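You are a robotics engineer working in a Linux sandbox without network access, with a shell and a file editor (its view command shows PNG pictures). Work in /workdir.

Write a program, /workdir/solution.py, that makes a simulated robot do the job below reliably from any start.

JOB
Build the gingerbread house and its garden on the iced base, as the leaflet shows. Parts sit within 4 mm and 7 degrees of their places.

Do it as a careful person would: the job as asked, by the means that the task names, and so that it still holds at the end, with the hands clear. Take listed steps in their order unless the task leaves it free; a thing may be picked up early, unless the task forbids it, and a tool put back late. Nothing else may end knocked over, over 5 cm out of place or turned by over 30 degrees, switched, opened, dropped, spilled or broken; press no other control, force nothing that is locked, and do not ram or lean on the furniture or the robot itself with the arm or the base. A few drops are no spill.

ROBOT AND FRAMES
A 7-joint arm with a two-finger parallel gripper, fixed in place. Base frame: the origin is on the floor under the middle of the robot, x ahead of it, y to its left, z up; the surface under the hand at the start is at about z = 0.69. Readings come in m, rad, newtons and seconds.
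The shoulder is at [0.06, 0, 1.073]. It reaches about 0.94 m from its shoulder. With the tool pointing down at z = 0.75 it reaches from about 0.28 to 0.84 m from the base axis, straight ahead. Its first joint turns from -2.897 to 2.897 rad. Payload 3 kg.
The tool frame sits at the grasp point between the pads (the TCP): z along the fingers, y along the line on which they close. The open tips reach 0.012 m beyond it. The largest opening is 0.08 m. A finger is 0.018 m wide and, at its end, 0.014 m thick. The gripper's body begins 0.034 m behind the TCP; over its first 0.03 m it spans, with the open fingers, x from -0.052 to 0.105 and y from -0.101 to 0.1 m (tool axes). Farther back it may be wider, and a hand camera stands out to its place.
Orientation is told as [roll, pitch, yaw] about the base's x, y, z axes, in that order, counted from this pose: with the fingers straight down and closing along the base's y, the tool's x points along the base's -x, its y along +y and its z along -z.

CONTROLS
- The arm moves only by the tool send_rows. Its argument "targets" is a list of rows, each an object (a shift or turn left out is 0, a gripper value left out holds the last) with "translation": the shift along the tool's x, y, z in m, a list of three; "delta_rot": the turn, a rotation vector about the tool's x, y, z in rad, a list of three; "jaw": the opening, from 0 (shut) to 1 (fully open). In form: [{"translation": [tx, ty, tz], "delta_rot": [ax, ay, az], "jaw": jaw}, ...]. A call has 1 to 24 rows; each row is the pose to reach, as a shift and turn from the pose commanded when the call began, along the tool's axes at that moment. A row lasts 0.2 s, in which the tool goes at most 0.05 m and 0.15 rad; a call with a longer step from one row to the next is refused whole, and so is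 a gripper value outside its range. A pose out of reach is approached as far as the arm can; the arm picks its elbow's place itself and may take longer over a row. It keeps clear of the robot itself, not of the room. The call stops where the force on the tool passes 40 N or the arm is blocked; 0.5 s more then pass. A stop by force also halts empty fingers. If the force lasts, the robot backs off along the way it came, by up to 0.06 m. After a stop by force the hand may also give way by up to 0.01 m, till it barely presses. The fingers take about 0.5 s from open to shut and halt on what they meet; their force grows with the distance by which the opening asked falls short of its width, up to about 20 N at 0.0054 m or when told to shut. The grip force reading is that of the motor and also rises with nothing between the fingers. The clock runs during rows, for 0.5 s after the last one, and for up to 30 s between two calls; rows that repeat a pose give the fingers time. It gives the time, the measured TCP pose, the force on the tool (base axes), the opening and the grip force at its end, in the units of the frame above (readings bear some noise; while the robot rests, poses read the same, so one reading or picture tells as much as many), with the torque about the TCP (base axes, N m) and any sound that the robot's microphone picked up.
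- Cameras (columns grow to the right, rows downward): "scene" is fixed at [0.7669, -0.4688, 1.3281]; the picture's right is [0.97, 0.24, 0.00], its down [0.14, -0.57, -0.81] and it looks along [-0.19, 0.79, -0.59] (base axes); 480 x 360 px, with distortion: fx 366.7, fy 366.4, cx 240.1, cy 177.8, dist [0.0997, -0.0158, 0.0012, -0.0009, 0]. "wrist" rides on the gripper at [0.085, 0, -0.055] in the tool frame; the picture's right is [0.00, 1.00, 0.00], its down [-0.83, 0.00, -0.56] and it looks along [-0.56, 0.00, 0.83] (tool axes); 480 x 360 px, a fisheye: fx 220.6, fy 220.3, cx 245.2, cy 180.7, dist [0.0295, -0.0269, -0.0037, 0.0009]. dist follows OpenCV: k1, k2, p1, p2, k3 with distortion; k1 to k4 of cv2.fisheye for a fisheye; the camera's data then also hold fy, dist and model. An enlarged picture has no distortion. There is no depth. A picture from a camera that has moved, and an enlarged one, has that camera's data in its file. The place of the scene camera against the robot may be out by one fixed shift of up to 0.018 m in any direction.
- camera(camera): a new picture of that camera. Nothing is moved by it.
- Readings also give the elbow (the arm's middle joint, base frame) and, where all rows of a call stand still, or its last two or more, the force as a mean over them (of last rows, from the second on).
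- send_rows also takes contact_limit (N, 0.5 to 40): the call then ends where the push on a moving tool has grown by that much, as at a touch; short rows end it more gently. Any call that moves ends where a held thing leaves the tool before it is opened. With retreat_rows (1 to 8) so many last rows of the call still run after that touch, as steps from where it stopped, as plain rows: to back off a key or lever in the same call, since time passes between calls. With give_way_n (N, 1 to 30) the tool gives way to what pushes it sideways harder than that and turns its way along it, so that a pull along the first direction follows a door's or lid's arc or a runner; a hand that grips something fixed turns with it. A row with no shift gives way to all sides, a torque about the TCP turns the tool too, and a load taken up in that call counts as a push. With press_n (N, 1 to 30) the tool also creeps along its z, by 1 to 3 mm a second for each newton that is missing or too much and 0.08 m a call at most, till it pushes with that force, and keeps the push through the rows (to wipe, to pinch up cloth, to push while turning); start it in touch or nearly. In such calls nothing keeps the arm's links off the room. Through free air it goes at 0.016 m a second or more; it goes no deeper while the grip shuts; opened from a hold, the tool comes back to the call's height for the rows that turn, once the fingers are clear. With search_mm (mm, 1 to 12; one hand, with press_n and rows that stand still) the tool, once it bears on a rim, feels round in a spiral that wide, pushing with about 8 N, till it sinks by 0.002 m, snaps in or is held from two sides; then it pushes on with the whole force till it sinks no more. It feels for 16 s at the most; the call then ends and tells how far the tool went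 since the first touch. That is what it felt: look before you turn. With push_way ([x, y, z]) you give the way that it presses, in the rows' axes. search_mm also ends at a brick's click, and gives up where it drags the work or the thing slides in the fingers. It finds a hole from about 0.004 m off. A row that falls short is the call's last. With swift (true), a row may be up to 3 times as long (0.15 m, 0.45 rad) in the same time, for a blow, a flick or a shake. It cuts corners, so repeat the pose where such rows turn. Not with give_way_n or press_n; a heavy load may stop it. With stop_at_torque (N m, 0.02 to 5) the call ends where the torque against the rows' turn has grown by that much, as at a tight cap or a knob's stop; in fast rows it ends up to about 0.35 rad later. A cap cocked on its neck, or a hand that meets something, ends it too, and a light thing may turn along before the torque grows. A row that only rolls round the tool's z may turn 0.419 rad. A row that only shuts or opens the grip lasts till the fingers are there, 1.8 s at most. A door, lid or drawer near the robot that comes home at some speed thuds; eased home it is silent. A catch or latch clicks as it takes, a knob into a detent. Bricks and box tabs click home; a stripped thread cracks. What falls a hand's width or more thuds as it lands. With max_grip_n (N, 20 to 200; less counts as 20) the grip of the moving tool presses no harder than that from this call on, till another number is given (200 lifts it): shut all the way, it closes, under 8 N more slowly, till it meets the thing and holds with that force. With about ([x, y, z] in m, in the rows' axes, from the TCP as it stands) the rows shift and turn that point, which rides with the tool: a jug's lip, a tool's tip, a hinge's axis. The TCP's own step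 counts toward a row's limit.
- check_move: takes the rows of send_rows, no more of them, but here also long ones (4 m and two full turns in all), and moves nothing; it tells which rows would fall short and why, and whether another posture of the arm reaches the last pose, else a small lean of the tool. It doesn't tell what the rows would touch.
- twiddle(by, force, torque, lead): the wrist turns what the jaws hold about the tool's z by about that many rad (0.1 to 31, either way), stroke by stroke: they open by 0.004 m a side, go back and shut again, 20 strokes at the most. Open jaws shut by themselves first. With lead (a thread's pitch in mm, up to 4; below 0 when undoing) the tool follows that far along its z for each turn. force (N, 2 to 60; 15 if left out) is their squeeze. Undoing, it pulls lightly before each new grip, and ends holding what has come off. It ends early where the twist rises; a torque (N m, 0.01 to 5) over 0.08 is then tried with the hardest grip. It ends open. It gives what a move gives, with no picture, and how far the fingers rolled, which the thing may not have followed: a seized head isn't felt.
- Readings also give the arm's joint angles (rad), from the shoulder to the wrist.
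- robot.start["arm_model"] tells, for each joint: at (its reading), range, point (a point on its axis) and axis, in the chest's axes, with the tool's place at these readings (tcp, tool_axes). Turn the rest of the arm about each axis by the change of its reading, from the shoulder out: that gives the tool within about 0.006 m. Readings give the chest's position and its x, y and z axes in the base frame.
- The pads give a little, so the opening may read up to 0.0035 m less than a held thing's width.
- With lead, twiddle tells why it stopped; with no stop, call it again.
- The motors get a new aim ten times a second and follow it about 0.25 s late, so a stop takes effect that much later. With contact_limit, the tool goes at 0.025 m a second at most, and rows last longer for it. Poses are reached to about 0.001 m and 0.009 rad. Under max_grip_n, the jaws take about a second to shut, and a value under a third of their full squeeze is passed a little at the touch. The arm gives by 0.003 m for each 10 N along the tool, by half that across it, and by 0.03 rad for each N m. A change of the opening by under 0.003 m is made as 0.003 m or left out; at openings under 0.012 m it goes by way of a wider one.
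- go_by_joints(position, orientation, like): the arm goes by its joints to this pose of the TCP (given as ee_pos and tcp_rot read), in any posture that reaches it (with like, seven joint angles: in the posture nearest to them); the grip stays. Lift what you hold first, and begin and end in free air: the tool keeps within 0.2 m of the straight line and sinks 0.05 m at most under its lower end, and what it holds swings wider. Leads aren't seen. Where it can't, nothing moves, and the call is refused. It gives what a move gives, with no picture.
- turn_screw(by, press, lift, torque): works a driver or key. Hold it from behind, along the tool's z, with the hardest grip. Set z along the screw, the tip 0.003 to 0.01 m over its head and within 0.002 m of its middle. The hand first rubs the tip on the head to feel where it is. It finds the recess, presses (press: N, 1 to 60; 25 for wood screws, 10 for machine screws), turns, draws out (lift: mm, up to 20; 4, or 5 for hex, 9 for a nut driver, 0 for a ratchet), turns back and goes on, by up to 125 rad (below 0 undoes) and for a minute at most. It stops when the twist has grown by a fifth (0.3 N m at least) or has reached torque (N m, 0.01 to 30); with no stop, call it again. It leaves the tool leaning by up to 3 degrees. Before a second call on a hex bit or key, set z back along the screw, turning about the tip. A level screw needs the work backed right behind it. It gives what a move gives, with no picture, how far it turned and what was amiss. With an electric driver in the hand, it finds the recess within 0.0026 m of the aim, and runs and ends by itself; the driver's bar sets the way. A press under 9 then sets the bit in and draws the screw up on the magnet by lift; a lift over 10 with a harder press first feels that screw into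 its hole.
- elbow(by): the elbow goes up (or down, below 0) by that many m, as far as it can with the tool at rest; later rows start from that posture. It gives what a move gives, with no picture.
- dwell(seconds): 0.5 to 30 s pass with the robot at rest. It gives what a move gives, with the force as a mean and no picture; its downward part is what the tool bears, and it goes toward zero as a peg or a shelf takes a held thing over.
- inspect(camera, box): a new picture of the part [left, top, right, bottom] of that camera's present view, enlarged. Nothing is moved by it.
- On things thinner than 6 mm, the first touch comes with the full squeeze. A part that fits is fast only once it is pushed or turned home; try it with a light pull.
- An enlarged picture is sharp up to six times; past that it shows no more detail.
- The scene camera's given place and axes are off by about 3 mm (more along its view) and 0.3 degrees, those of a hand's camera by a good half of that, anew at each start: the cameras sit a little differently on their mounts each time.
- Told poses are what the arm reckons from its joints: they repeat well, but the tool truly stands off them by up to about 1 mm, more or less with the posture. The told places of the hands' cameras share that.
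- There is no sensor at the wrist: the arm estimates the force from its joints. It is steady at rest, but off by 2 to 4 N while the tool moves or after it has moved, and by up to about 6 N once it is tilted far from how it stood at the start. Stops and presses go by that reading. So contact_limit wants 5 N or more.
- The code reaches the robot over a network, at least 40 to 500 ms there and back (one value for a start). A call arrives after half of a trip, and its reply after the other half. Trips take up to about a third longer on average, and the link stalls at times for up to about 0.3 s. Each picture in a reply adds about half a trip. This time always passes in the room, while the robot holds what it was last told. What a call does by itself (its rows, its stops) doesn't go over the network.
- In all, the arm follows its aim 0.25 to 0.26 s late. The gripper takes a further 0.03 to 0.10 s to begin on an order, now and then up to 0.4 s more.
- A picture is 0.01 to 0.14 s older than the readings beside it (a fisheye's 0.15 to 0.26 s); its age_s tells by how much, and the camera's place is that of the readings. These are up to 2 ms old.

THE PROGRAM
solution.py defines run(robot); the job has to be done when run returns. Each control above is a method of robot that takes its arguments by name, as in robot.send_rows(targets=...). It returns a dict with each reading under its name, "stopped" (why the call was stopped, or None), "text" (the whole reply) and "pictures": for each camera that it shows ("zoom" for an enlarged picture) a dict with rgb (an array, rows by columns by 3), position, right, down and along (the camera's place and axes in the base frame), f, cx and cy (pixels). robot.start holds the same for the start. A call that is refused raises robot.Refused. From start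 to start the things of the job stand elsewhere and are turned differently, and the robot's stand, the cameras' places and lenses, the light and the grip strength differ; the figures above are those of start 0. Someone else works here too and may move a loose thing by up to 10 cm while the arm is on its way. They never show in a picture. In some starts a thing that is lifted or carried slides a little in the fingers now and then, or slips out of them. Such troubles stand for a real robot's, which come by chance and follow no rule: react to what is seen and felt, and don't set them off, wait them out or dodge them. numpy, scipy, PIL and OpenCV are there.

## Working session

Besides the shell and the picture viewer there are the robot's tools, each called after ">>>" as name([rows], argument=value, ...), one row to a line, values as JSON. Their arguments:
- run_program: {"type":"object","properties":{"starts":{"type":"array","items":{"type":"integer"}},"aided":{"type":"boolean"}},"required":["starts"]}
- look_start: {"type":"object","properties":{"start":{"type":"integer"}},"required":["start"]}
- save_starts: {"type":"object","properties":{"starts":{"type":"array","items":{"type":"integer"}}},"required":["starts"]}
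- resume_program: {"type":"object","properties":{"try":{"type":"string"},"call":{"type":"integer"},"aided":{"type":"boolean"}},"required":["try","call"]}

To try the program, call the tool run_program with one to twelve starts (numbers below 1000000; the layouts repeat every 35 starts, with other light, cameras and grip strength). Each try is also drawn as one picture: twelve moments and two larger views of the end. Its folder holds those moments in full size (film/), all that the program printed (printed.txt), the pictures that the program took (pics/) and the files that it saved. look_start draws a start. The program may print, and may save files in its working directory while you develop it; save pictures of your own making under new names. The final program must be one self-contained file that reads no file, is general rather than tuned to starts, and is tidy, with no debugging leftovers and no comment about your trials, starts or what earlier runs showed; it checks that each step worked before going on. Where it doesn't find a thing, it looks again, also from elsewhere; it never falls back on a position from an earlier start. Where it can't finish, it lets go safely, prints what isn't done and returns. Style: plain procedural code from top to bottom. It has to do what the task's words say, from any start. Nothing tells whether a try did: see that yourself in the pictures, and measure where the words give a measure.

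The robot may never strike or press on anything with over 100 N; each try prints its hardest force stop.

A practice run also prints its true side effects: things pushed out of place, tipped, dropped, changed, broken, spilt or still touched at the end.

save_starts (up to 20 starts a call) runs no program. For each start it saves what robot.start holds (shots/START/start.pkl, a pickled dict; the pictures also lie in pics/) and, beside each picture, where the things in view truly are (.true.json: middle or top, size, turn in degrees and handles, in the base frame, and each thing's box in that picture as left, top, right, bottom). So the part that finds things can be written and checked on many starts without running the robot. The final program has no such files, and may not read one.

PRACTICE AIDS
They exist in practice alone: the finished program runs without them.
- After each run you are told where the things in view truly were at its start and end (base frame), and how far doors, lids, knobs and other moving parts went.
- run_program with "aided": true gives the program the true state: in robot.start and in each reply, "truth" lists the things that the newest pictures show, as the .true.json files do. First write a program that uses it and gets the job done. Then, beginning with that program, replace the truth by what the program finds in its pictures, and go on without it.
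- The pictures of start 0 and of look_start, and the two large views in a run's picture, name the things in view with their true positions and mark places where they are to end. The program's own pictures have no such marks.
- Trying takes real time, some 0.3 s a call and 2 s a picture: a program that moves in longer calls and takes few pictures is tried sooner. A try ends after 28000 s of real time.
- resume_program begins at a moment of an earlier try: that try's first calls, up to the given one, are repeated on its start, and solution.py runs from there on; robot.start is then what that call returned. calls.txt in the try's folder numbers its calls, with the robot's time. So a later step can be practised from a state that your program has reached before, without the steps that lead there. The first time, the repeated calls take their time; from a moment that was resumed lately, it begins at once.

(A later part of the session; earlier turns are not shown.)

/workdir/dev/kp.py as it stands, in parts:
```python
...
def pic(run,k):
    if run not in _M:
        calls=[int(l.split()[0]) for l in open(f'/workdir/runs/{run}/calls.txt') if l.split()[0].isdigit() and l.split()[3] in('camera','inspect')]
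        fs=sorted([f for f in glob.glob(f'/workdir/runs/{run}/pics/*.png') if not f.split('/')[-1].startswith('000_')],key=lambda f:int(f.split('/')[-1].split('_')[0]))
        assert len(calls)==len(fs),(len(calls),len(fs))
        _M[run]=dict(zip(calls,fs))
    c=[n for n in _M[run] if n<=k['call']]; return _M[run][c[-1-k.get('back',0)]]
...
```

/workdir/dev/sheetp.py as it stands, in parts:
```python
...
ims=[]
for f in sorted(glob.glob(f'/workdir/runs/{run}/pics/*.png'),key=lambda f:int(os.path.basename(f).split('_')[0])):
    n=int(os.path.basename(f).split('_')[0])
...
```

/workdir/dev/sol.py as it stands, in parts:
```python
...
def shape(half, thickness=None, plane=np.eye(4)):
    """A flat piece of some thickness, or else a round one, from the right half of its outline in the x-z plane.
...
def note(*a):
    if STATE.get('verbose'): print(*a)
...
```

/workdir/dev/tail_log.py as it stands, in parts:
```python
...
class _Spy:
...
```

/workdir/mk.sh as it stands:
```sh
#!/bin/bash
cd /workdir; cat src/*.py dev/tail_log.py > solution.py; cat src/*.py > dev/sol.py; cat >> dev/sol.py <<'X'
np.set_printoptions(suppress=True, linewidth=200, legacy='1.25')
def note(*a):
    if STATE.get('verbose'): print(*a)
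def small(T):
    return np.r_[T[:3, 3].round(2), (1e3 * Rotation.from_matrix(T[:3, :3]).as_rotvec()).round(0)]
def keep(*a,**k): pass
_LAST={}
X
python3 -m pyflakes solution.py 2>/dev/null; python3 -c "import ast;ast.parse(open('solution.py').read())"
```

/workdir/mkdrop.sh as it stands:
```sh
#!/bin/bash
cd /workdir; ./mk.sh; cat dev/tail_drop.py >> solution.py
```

View /tmp/a.png

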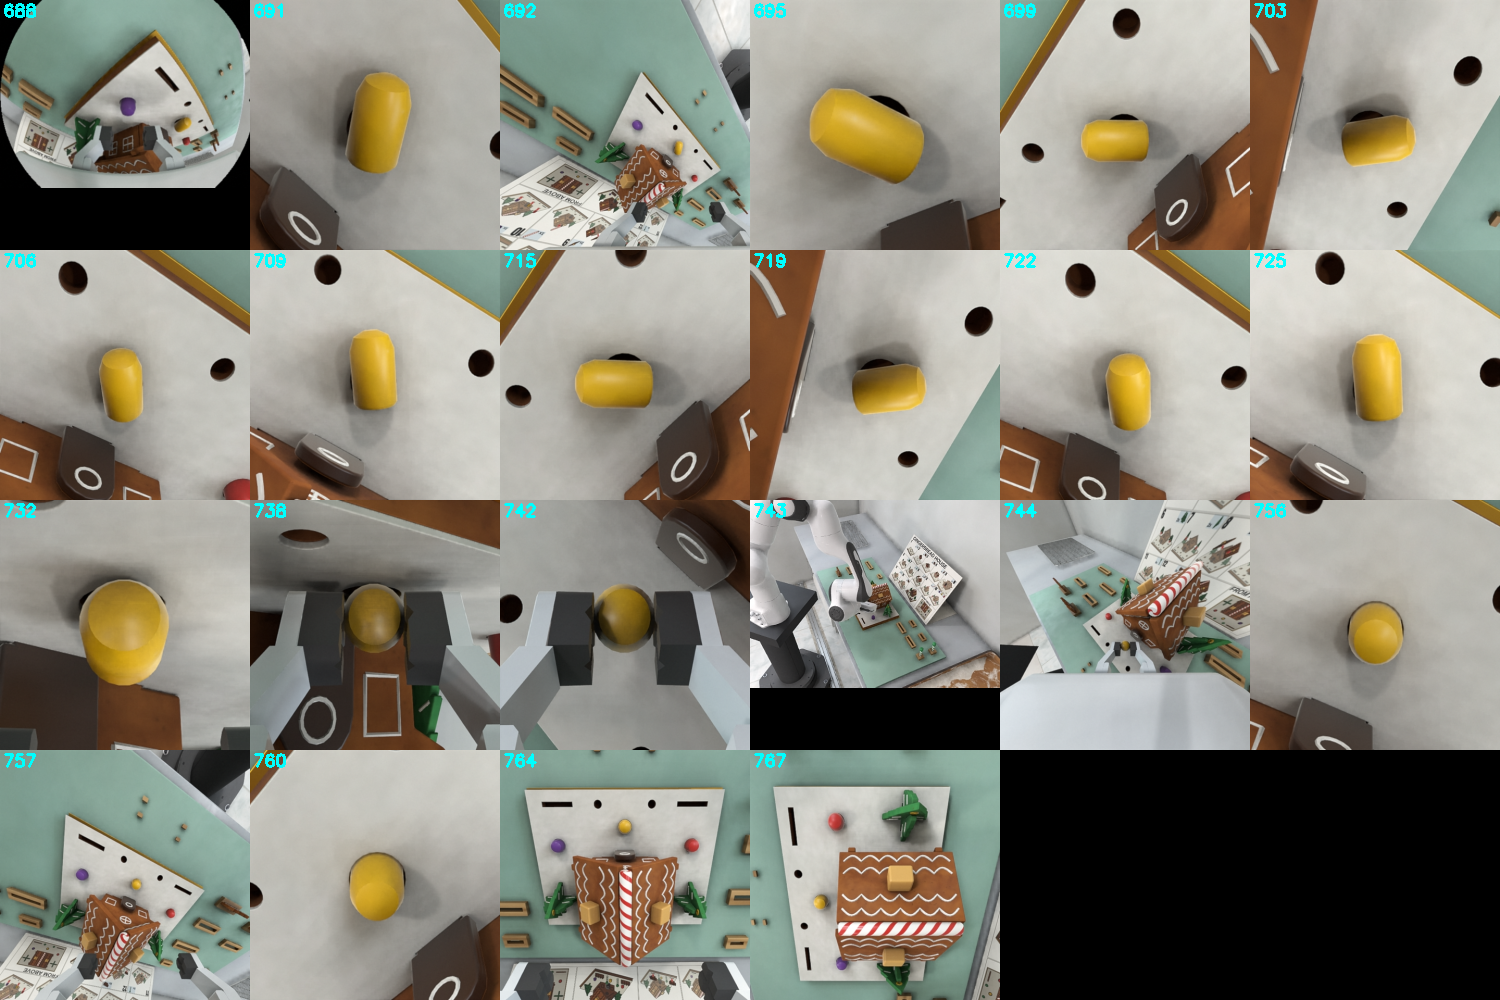

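```bash
cd /workdir; for s in $(seq 20 31); do echo "$s: calls $(wc -l < runs/024_start$s/calls.txt) camera-calls at: $(awk '$4=="camera"{printf "%s ", int($2)}' runs/024_start$s/calls.txt)"; done; python3 - <<'EOF'
import cv2,numpy as np,glob,os
ims=[]
for s in range(20,32):
    im=cv2.imread(f'/workdir/runs/024_start{s}/film.png')[600:,693:1227]
    im=cv2.resize(im,None,fx=.75,fy=.75,interpolation=cv2.INTER_AREA); cv2.putText(im,str(s),(4,20),0,.7,(0,255,255),2); ims.append(im)
cv2.imwrite('/tmp/b.png',np.vstack([np.hstack(ims[i:i+4]) for i in range(0,12,4)]))
EOF
```

```text
20: calls 875 camera-calls at: 6 33 36 39 42 45 48 53 56 59 62 65 68 734 738 742 747 750 
21: calls 770 camera-calls at: 8 40 43 47 51 54 58 64 67 71 75 78 82 
22: calls 833 camera-calls at: 6 31 33 36 39 41 44 49 51 54 57 60 62 
23: calls 768 camera-calls at: 5 28 31 33 36 38 40 45 47 50 52 55 57 
24: calls 880 camera-calls at: 7 31 33 36 38 41 43 47 50 52 55 58 668 672 675 679 683 754 758 760 765 768 
25: calls 804 camera-calls at: 6 31 34 36 39 42 44 49 52 54 57 60 63 
26: calls 922 camera-calls at: 7 31 34 36 39 42 44 49 51 54 57 59 62 135 137 140 143 145 148 152 155 158 161 163 166 757 761 764 769 772 
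27: calls 759 camera-calls at: 8 40 44 47 52 55 59 65 68 72 76 79 83 
28: calls 768 camera-calls at: 6 29 32 34 37 40 42 47 49 52 55 57 60 
29: calls 780 camera-calls at: 6 32 34 37 40 43 46 51 53 56 59 62 65 
30: calls 794 camera-calls at: 6 35 38 41 44 48 51 56 59 62 66 69 72 
31: calls 890 camera-calls at: 7 31 33 36 38 41 44 48 51 53 56 58 61 
```

View /tmp/b.png

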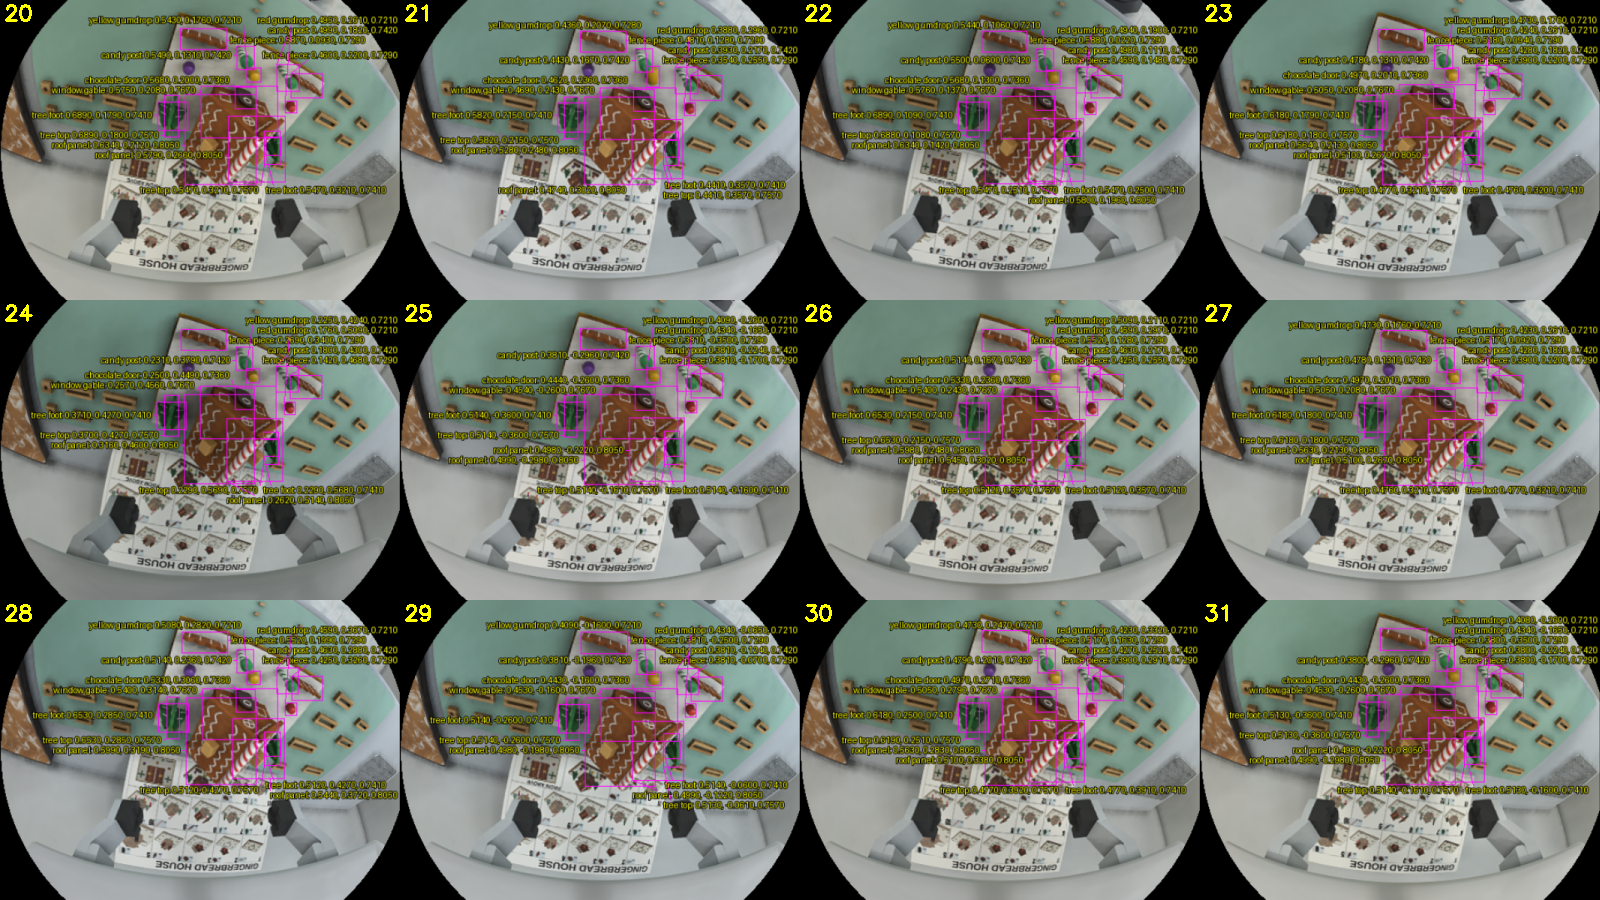

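```bash
cd /workdir; cat > dev/around.py <<'EOF'
import sys,glob,os,cv2,numpy as np
S=200; rows=[]
for spec in sys.argv[1:]:
    run,t0,t1=spec.split(':')
    C=[(float(l.split()[1]),l.split()[3]) for l in open(f'/workdir/runs/{run}/calls.txt') if l.split()[0].isdigit() and l.split()[3] in('camera','inspect')]
    fs=sorted([f for f in glob.glob(f'/workdir/runs/{run}/pics/*.png') if not f.split('/')[-1].startswith('000_')],key=lambda f:int(f.split('/')[-1].split('_')[0]))
    ims=[]
    for (t,c),f in zip(C,fs):
        if float(t0)<=t<=float(t1) and (c=='inspect' or os.environ.get('ALL')):
            im=cv2.imread(f); s=S/max(im.shape[:2]); im=cv2.resize(im,None,fx=s,fy=s,interpolation=cv2.INTER_AREA)
            c=np.zeros((S,S,3),np.uint8); c[:im.shape[0],:im.shape[1]]=im
            cv2.putText(c,f'{run.split("start")[1]}: {t:.0f}s',(3,16),0,.5,(255,255,0),2); ims.append(c)
    while len(ims)%8: ims.append(np.zeros((S,S,3),np.uint8))
    rows+=[np.hstack(ims[i:i+8]) for i in range(0,len(ims),8)]
cv2.imwrite('/tmp/a.png',np.vstack(rows))
EOF
python3 dev/around.py 024_start20:690:800 024_start24:630:830 024_start26:715:815
```

```text
(no output)
```

View /tmp/a.png

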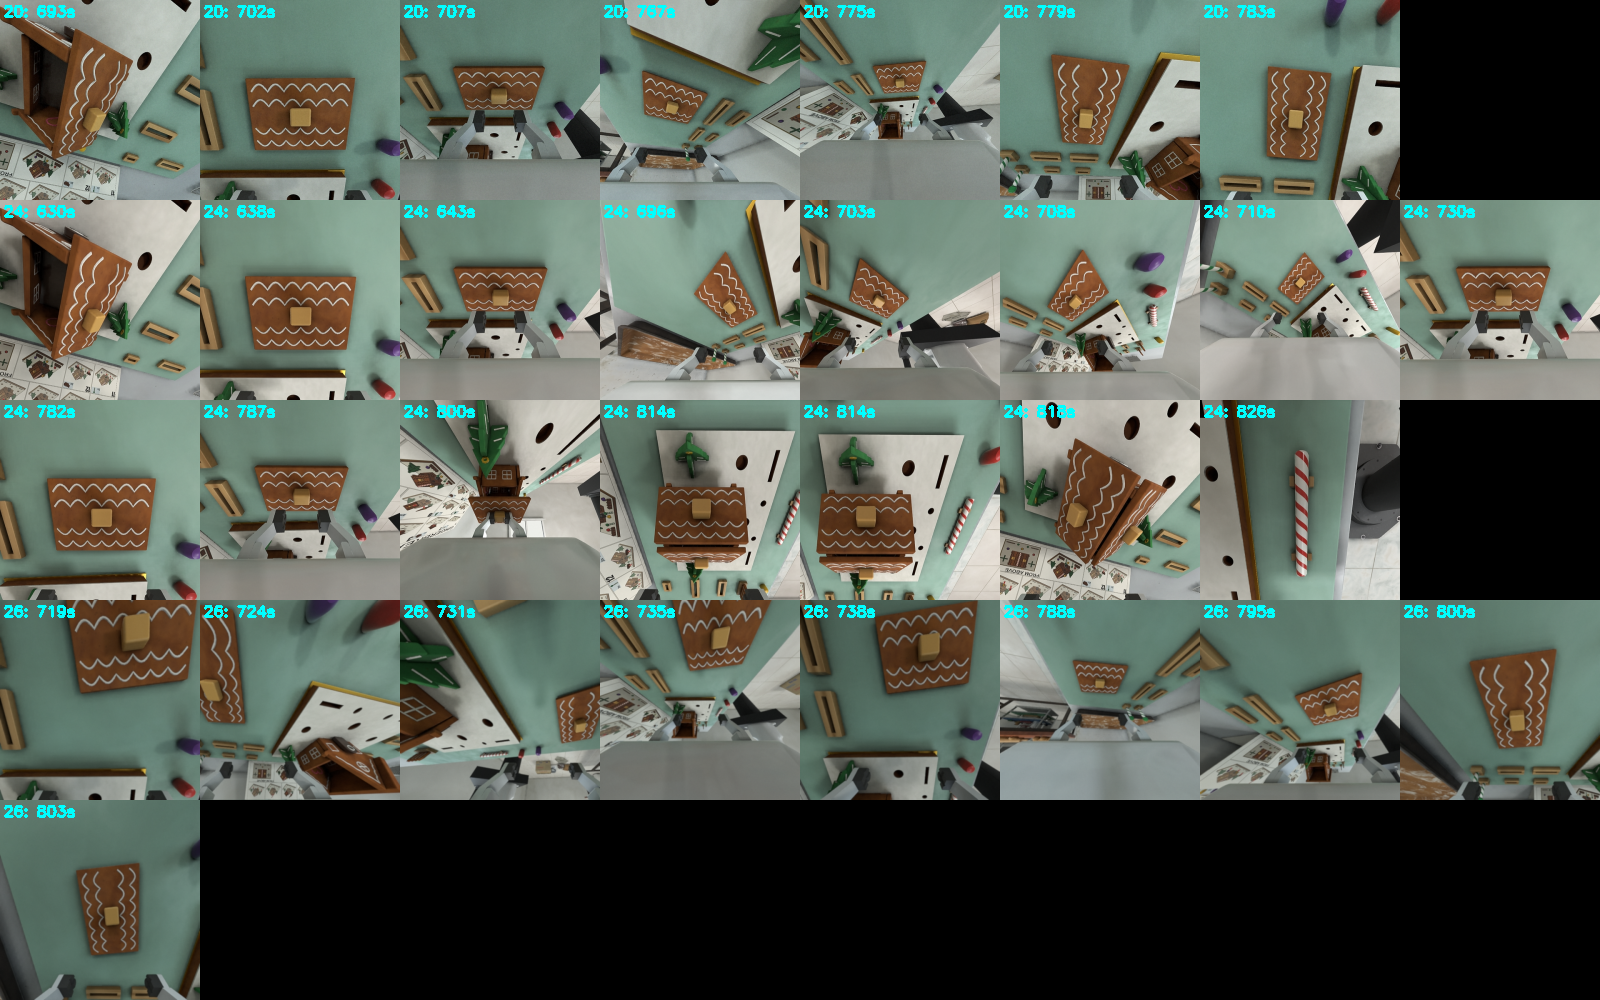

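```bash
cd /workdir; awk '$2>=636 && $2<=670' runs/024_start24/calls.txt | tr '\n' ';'; echo; echo; awk '$2>=726 && $2<=816' runs/024_start24/calls.txt | tr '\n' ';'; echo; echo;  awk '$2>=700 && $2<=736' runs/024_start20/calls.txt | tr '\n' ';'; echo; grep -B8 -h "^LOST" runs/019*/log.txt runs/021*/log.txt runs/022*/log.txt runs/017*/log.txt| grep -E "^(=====|LOST|grip|  #)" | cut -c1-170; for r in runs/017* runs/019* runs/021* runs/022*; do awk -v r=$r '/^=====/{s=$0} /^LOST|^PICK FAILED/{print r, s, "|", $0}' $r/log.txt | cut -c1-170; done
```

```text
455 638.2 s send_rows;456 638.3 s inspect;457 638.8 s check_move;458 643.2 s send_rows;459 643.3 s inspect;460 645.8 s send_rows;461 646.5 s send_rows;462 647.3 s send_rows;463 648.1 s send_rows;464 648.9 s send_rows;465 650.7 s send_rows;466 652.2 s send_rows;467 654.3 s send_rows;468 655.5 s send_rows;469 657.1 s send_rows;470 658.0 s elbow;471 659.4 s send_rows;472 661.5 s go_by_joints;473 662.4 s elbow;474 663.2 s elbow;475 663.3 s check_move;476 668.5 s send_rows;477 668.6 s camera;478 668.7 s check_move;

510 729.4 s send_rows;511 729.5 s inspect;512 732.0 s send_rows;513 732.8 s send_rows;514 733.5 s send_rows;515 734.3 s send_rows;516 735.1 s send_rows;517 737.1 s send_rows;518 738.7 s send_rows;519 740.4 s send_rows;520 741.5 s send_rows;521 743.1 s send_rows;522 744.0 s elbow;523 745.4 s send_rows;524 747.3 s go_by_joints;525 748.2 s elbow;526 749.0 s elbow;527 749.1 s check_move;528 754.1 s send_rows;529 754.2 s camera;530 754.3 s check_move;531 757.9 s send_rows;532 758.0 s camera;533 758.1 s check_move;534 760.5 s send_rows;535 760.6 s camera;536 760.7 s check_move;537 765.3 s send_rows;538 765.4 s camera;539 765.5 s check_move;540 768.5 s send_rows;541 768.6 s camera;542 776.3 s send_rows;543 777.8 s go_by_joints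;544 778.6 s elbow;545 778.9 s check_move;546 779.0 s check_move;547 782.1 s send_rows;548 782.1 s inspect;549 782.6 s check_move;550 786.8 s send_rows;551 786.9 s inspect;552 789.4 s send_rows;553 790.1 s send_rows;554 790.9 s send_rows;555 791.7 s send_rows;556 792.5 s send_rows;557 794.5 s send_rows;558 796.0 s send_rows;559 799.5 s send_rows;560 799.6 s inspect;561 800.5 s send_rows;562 802.7 s send_rows;563 803.5 s send_rows;564 804.2 s send_rows;565 806.6 s send_rows;566 807.8 s send_rows;567 809.4 s send_rows;568 810.6 s elbow;569 810.7 s check_move;570 814.0 s send_rows;571 814.0 s inspect;572 814.1 s inspect;573 814.3 s check_move;

460 702.3 s send_rows;461 702.5 s inspect;462 703.2 s check_move;463 706.4 s send_rows;464 706.6 s inspect;465 709.3 s send_rows;466 710.2 s send_rows;467 711.2 s send_rows;468 712.1 s send_rows;469 713.0 s send_rows;470 714.7 s send_rows;471 716.5 s send_rows;472 718.4 s send_rows;473 719.7 s send_rows;474 721.4 s send_rows;475 722.5 s elbow;476 724.0 s send_rows;477 726.9 s go_by_joints;478 727.9 s elbow;479 728.9 s elbow;480 729.1 s check_move;481 734.3 s send_rows;482 734.6 s camera;483 734.9 s check_move;
grip [-0.04 -0.19  0.18 -4.    1.    1.  ] 26.9 [0.988, 0.883, -0.271, 1.943, -0.696, -0.255, -2.334]
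  #256 send_rows: stopped in row 9: the held thing left the tool; the commande {}
LOST 377.9 [  0. -67.  58.]
grip [-0.17 -0.08 -0.7   3.    3.   -5.  ] 7.3 [1.058, 0.681, 0.079, 1.847, -0.093, 0.616, -1.166]
  #75 send_rows: stopped in row 10: the held thing left the tool; the command {}
LOST 98.9 [-49.  54. 139.]
grip [-0.03  0.12 -0.23 -2.   -0.   -4.  ] 21.1 [-1.114, 0.829, 0.154, 1.822, -0.237, 0.508, -2.374]
  #494 send_rows: stopped in row 3: the held thing left the tool; the commande {}
LOST 790.8 [205. -73. 141.]
grip [-0.3   0.13  0.13 -7.    3.    3.  ] 10.8 [0.136, 0.511, -0.04, 2.641, -1.021, -0.014, -1.232]
  #540 send_rows: stopped in row 8: the held thing left the tool; the commande {'heard': 'thud'}
LOST 931.2 [  -1. -148.  167.]
grip [-0.05  0.08 -0.64 -0.    1.   -1.  ] 16.8 [-0.452, 0.567, 0.393, 2.59, -0.035, 0.002, -1.449]
  #677 send_rows: stopped in row 13: the held thing left the tool; the command {}
LOST 1236.4 [-60. -88.  70.]
===== right tree top 0 492.9
grip [ 0.59  0.49  0.85  2.    2.   -3.  ] 5.5 [0.393, 0.747, -0.131, 1.85, 0.169, 0.559, 0.941]
  #385 send_rows: stopped in row 8: the held thing left the tool; the commande {'heard': 'thud'}
LOST 514.1 [169.  34. 149.]
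runs/017_start38 ===== yellow gumdrop 0 884.4 | PICK FAILED [-0.33  0.36  0.14 -5.    3.   -2.  ] 16.7
runs/017_start53 ===== right tree top 0 492.9 | LOST 514.1 [169.  34. 149.]
runs/017_start53 ===== right tree top 2 538.1 | PICK FAILED [ 0.81  0.21  0.29 -5.    5.   -5.  ] 0.0
runs/017_start53 ===== right tree top 3 583.4 | PICK FAILED [-0.16 -0.06  0.13 -4.    5.    0.  ] 0.0
runs/017_start53 ===== right tree top 4 622.6 | PICK FAILED [ 0.06  0.75 -0.53  2.    1.    0.  ] 0.0
runs/017_start53 ===== right tree top 5 664.9 | PICK FAILED [ 1.07  0.1   0.02 -4.    3.   -3.  ] 0.0
runs/019_start36 ===== left roof panel 0 635.0 | PICK FAILED [ 0.47 -0.12 -0.48 -6.    5.   -8.  ] 11.2
runs/019_start51 ===== door 0 341.7 | LOST 377.9 [  0. -67.  58.]
runs/019_start53 ===== heart gable 0 59.4 | LOST 98.9 [-49.  54. 139.]
runs/021_start106 ===== left roof panel 0 763.7 | LOST 790.8 [205. -73. 141.]
runs/021_start111 ===== ridge stick 0 901.5 | LOST 931.2 [  -1. -148.  167.]
runs/021_start111 ===== ridge stick 3 1057.1 | PICK FAILED [-1.23 -1.31 -4.81  2.   -7.   -0.  ] 24.400000000000002
runs/021_start111 ===== red gumdrop 0 1204.0 | LOST 1236.4 [-60. -88.  70.]
runs/022_start105  | PICK FAILED [ 0.27 -0.04 -0.23 -2.    2.   -1.  ] 34.2
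runs/022_start105  | PICK FAILED [ -1.01   0.42 -17.33  -4.     1.     2.  ] 63.9
runs/022_start106  | PICK FAILED [-0.35 -0.05  0.37 -4.   -1.   -5.  ] 0.0
runs/022_start106  | PICK FAILED [ 0.02 -0.02 -0.65 -1.   -7.   -2.  ] 0.0
runs/022_start106  | PICK FAILED [ 0.44 -0.08  0.1  -3.   -2.    1.  ] 0.0
runs/022_start106  | PICK FAILED [ 0.01 -0.12  0.57 -2.    4.    1.  ] 0.0
runs/022_start107  | PICK FAILED [-1.29 -0.57 -6.26  7.    2.    4.  ] 64.3
runs/022_start107  | PICK FAILED [ 0.13 -0.1  -0.3   1.   -2.   -7.  ] 0.3
```

```bash
cd /workdir; cat > solution.py <<'EOF'
def run(robot):
    print(robot.start['text'])
    robot.camera(camera='wrist')
    robot.camera(camera='scene')
EOF
```

```text
(no output)
```

>>> resume_program(try="024_start24", call=467)

```text
start 24: the program ran to its end; ended at 655 s after 2 calls; force stops 0; side effects: none; picture: runs/027_start24/film.png
truly, at the start (base frame, m): heart gable middle [0.119, 0.791, 0.762], turned -45.0 degrees; window gable middle [0.151, 0.653, 0.762], turned -45.0 degrees; house wall middle [0.024, 0.696, 0.736], turned -45.0 degrees; fence piece middle [-0.026, 0.646, 0.724], turned -45.0 degrees; tree foot middle [0.505, 0.42, 0.736], turned -45.0 degrees; house wall middle [0.091, 0.593, 0.736], turned -45.0 degrees; fence piece middle [0.045, 0.547, 0.724], turned -45.0 degrees; tree foot middle [0.568, 0.356, 0.736], turned -45.0 degrees; chocolate door middle [0.222, 0.71, 0.731], turned -45.0 degrees; tree top middle [0.459, 0.374, 0.739], turned -45.0 degrees; candy post middle [0.629, 0.296, 0.737], turned -45.0 degrees; roof panel middle [0.381, 0.289, 0.714], turned -45.0 degrees; tree top middle [0.522, 0.311, 0.739], turned -45.0 degrees; candy post middle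 [0.583, 0.25, 0.737], turned -45.0 degrees; roof panel middle [0.462, 0.208, 0.714], turned -45.0 degrees; red gumdrop middle [0.233, 0.275, 0.716], turned -45.0 degrees
truly, at the end (base frame, m): heart gable middle [0.321, 0.52, 0.767], turned -45.0 degrees; window gable middle [0.257, 0.456, 0.767], turned -45.0 degrees; house wall middle [0.258, 0.519, 0.741], turned -135.0 degrees; fence piece middle [-0.026, 0.646, 0.724], turned -45.0 degrees; house wall middle [0.32, 0.457, 0.741], turned 45.0 degrees; fence piece middle [0.045, 0.547, 0.724], turned -45.0 degrees; tree foot middle [0.371, 0.427, 0.741], turned -45.0 degrees; chocolate door middle [0.25, 0.448, 0.736], turned -45.0 degrees; tree top middle [0.37, 0.427, 0.757], turned -135.0 degrees; candy post middle [0.629, 0.296, 0.737], turned -45.0 degrees; roof panel middle [0.383, 0.29, 0.714], turned -45.0 degrees; candy post middle [0.583, 0.25, 0.737], turned -45.0 degrees; roof panel middle [0.262, 0.514, 0.805], turned -45.0 degrees; red gumdrop middle [0.233, 0.275, 0.716], turned -45.0 degrees; yellow gumdrop middle [0.003, 0.494, 0.716], turned 153.0 degrees; purple gumdrop middle [0.279, 0.236, 0.716], turned -45.0 degrees
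time_s: 654.3
ee_pos: [0.3721, 0.3153, 0.8782]
tcp_rot: [0.003, -0.127, 2.358]
force: [-0.1, 1.4, -0.6]
ft_torque: [-0.19, 0.1, 0.01]
width: 0.002
grasp_force: 0.1
joint angles: [0.368, 0.066, 0.4, 2.58, 0.208, 0.517, -1.772]
elbow: [0.1389, 0.0651, 1.383]
joints allow a turn about the tool's z of: [3.84, -1.92]
chest position: [-0.0, 0.0002, 1.0729]
chest axes: [[1.0, 0.0, 0.0], [0.0, 1.0, 0.0], [0.0, 0.0, 1.0]]
heard: thud
stopped in row 7: the held thing left the tool; the commanded pose is now the measured one
```

```bash
cd /workdir; python3 mkfinal.py; ls runs | tail -1; ls runs/027*/pics
```

```text
undefined set()
unused {None}
1680 lines
027_start24
515_wrist.json
515_wrist.png
516_scene.json
516_scene.png
```

```bash
cd /workdir; grep -rn -h "grasp_force" runs/00*/printed.txt runs/00*/log.txt 2>/dev/null | cut -c1-200 | sort | uniq -c | sort -rn | head; grep -l "max_grip_n" runs/*/solution.py | head -3; grep -h -o "max_grip_n=[0-9]*" runs/*/solution.py | sort | uniq -c; ls runs | head -30 | tr '\n' ' '
```

```text
      1 9:grasp_force: 0.0
      1 1:dict_keys(['stopped', 'text', 'time_s', 'ee_pos', 'tcp_rot', 'force', 'ft_torque', 'width', 'grasp_force', 'joint angles', 'elbow', 'chest position', 'chest axes', 'truth', 'pictures', 'arm_model'])
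      1 11:grasp_force: 0.0
runs/010_start19/solution.py
runs/012_start0/solution.py
runs/012_start1/solution.py
    158 max_grip_n=20
002_start1 003_start0 004_start0 005_start1 005_start108 005_start12 005_start15 005_start19 005_start2 005_start35 005_start36 005_start4 005_start5 005_start77 005_start9 006_start19 007_start18 008_start18 009_start19 010_start19 011_start0 011_start1 011_start4 011_start5 011_start8 011_start9 012_start0 012_start1 012_start8 013_start0 
```

```bash
cd /workdir; grep -n "max_grip\|def grip" -A2 runs/010_start19/solution.py runs/011_start0/solution.py runs/009_start19/solution.py | cut -c1-200 | head -30; grep -n -i "grip" runs/011_start0/log.txt runs/010_start19/log.txt runs/012_start0/log.txt runs/010_start19/printed.txt 2>/dev/null | cut -c1-200 | head -20
```

```text
runs/010_start19/solution.py:83:    S['r']=robot.send_rows(targets=[dict(jaw=0)]*8,max_grip_n=20);state('max20',x)
runs/010_start19/solution.py-84-    goto(robot,kit(x,-170,50),R,step=.01,quiet=True);state('lifted',x)
runs/010_start19/solution.py-85-    goto(robot,kit(x,-170,24.5),R,step=.005,quiet=True);state('down',x)
runs/012_start0/log.txt:19:grip [0.16 0.06 0.22 5.   2.   5.  ] 7.5 19.9 [-1.6, 0.0, 1.6] [0.888, 0.764, 0.164, 1.691, -0.173, 0.702, -1.215]
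runs/012_start0/log.txt:30:grip [ 0.25 -0.12  0.14  0.   -1.   -3.  ] 7.5 20.3 [1.3, 1.1, 2.0] [0.709, 0.55, 0.148, 2.096, -0.155, 0.506, -1.388]
runs/012_start0/log.txt:42:grip [ 0.14  0.31 -0.54  2.    3.    3.  ] 7.3 20.1 [-0.8, -1.0, 0.5] [0.642, 0.496, 0.194, 2.367, -0.325, 0.302, -1.23]
runs/012_start0/log.txt:95:grip [-0.26 -0.52  0.65  5.   -4.    5.  ] 7.5 20.3 [-0.5, 0.1, -0.4] [0.716, 0.606, 0.335, 2.185, -0.476, 0.414, -0.916]
runs/012_start0/log.txt:117:grip [ 0.46 -0.3  -0.29 -0.   -0.   -3.  ] 26.8 19.6 [-0.2, 1.1, 0.8] [0.817, 0.885, -0.143, 1.717, -1.705, -0.127, -1.438]
runs/012_start0/log.txt:168:grip [-0.17  0.35  0.12  3.   -1.    6.  ] 5.7 19.8 [-1.5, -1.1, -0.3] [0.148, 1.126, 0.199, 1.147, -0.229, 0.887, -1.974]
runs/012_start0/log.txt:219:grip [-0.25 -0.09 -0.5   4.    7.   -0.  ] 5.6 19.8 [-1.0, 0.2, -0.2] [0.195, 1.223, 0.052, 1.005, -0.55, 0.768, -1.777]
runs/012_start0/log.txt:272:grip [ 0.04 -0.02 -0.13  5.   -3.    6.  ] 21.2 19.9 [-0.5, -0.4, 0.2] [-0.155, 0.799, 0.265, 1.908, -0.403, 0.483, -1.96]
runs/012_start0/log.txt:283:grip [-0.24 -0.1   0.17  2.   -4.    1.  ] 21.1 19.8 [-0.3, -0.8, 0.4] [-0.323, 0.991, 0.365, 1.55, -0.48, 0.693, -2.093]
runs/012_start0/log.txt:335:grip [-0.15 -0.29 -0.28  3.   -4.   -4.  ] 16.5 20.4 [-2.5, 0.0, 1.3] [-0.007, 0.585, 0.274, 2.482, 0.82, -0.176, -0.942]
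runs/012_start0/log.txt:386:grip [-0.11  0.01  0.1  -3.    3.   -1.  ] 16.5 20.1 [-0.9, -1.9, 3.3] [1.33, 0.874, -0.377, 2.103, 0.147, -0.232, 0.522]
runs/012_start0/log.txt:437:grip [-0.53 -0.58  0.21 -9.   -2.    0.  ] 16.6 20.2 [-0.1, -1.2, 2.3] [-0.908, 0.859, 0.684, 2.318, -0.754, 0.168, -0.876]
runs/012_start0/log.txt:488:grip [-0.47 -0.23 -0.02  2.   -6.    0.  ] 14.6 19.7 [-1.3, -1.1, 0.3] [0.183, 1.11, -0.136, 1.309, 0.668, 0.244, -0.674]
runs/012_start0/log.txt:539:grip [0.59 0.41 0.15 4.   0.   3.  ] 14.8 19.8 [-0.4, -0.1, 2.1] [-0.056, 1.321, 0.257, 0.937, -0.183, 0.398, -0.215]
runs/012_start0/log.txt:590:grip [ 0.1   0.62 -0.53 -2.   -0.    1.  ] 5.3 19.8 [0.3, -1.2, 0.9] [0.183, 0.613, 0.536, 2.449, -1.114, 0.333, -0.63]
```

```bash
cd /workdir; cat > dev/tail_guard.py <<'EOF'
import signal as _sg
class _Late(BaseException): pass
def _late(*a): raise _Late()
_run2 = run
def run(robot):
    try: _sg.signal(_sg.SIGALRM, _late); _sg.alarm(LIMIT + 120)
    except Exception as e: note('no alarm', e)
    try: _run2(robot)
    except _Late:
        import traceback; note('OUT OF TIME', traceback.format_exc()[-900:])
_getattr2 = _Spy.__getattr__
def _guarded(self, name):
    if _time.time() - _T0 > LIMIT: raise _Late()
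    return _getattr2(self, name)
_Spy.__getattr__ = _guarded
EOF
./mkdrop.sh; cat dev/tail_guard.py >> solution.py; cat >> solution.py <<'EOF'
LIMIT = 3300
SKIP = ['door', 'tree foot', 'tree top']
CHANCE = {'roof panel': .3, 'ridge stick': .5, 'red gumdrop': .35, 'yellow gumdrop': .35, 'purple gumdrop': .35, 'post': .3, 'fence': .4}
EOF
python3 -m pyflakes solution.py; cat dev/drops.py
```

```text
import sys,re,glob
for run in sorted(glob.glob('/workdir/runs/%s_*'%sys.argv[1])):
    ev=[];nop=False
    for l in open(run+'/log.txt'):
        w=l.split()
        if l.startswith('DROPPED'): ev.append('DROP')
        elif l.startswith('found'):
            n=[float(x) for x in re.findall(r'-?\d+\.?\d*',l)]; ev.append('found(%d,%d,%d|%s)'%(*n[3:],'xyz'[max(range(3),key=lambda i:abs(n[i]))]))
        elif l.startswith('grip'): ev.append('g%.0f'%float(l.split(']')[1].split()[0]))
        elif l.startswith('PICK FAILED'): ev.append('PF')
        elif l.startswith('dragged'): ev.append('drag')
        elif l.startswith('drags 0'): ev.append('nodrag')
        elif l.startswith('NOT IN'): ev.append('NI')
        elif l.startswith('SET ASIDE'): ev.append('aside')
        elif l.startswith('STRAIGHTEN'): ev.append('str')
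        elif 'passed 40' in l or '40 N' in l: ev.append('F40')
        elif l.startswith('look') and max(float(x) for x in re.findall(r'\d\.\d+',l.split(']')[0]))<=.45: ev.append('gone')
        elif l.startswith('RESULT'):
            if 'dropped' in l or 'False' in l or len(ev)>1: print(run.split('start')[1],' '.join(w[1:-2]),w[-1],' '.join(ev)[:230])
            ev=[]
python3.13: No module named pyflakes
```

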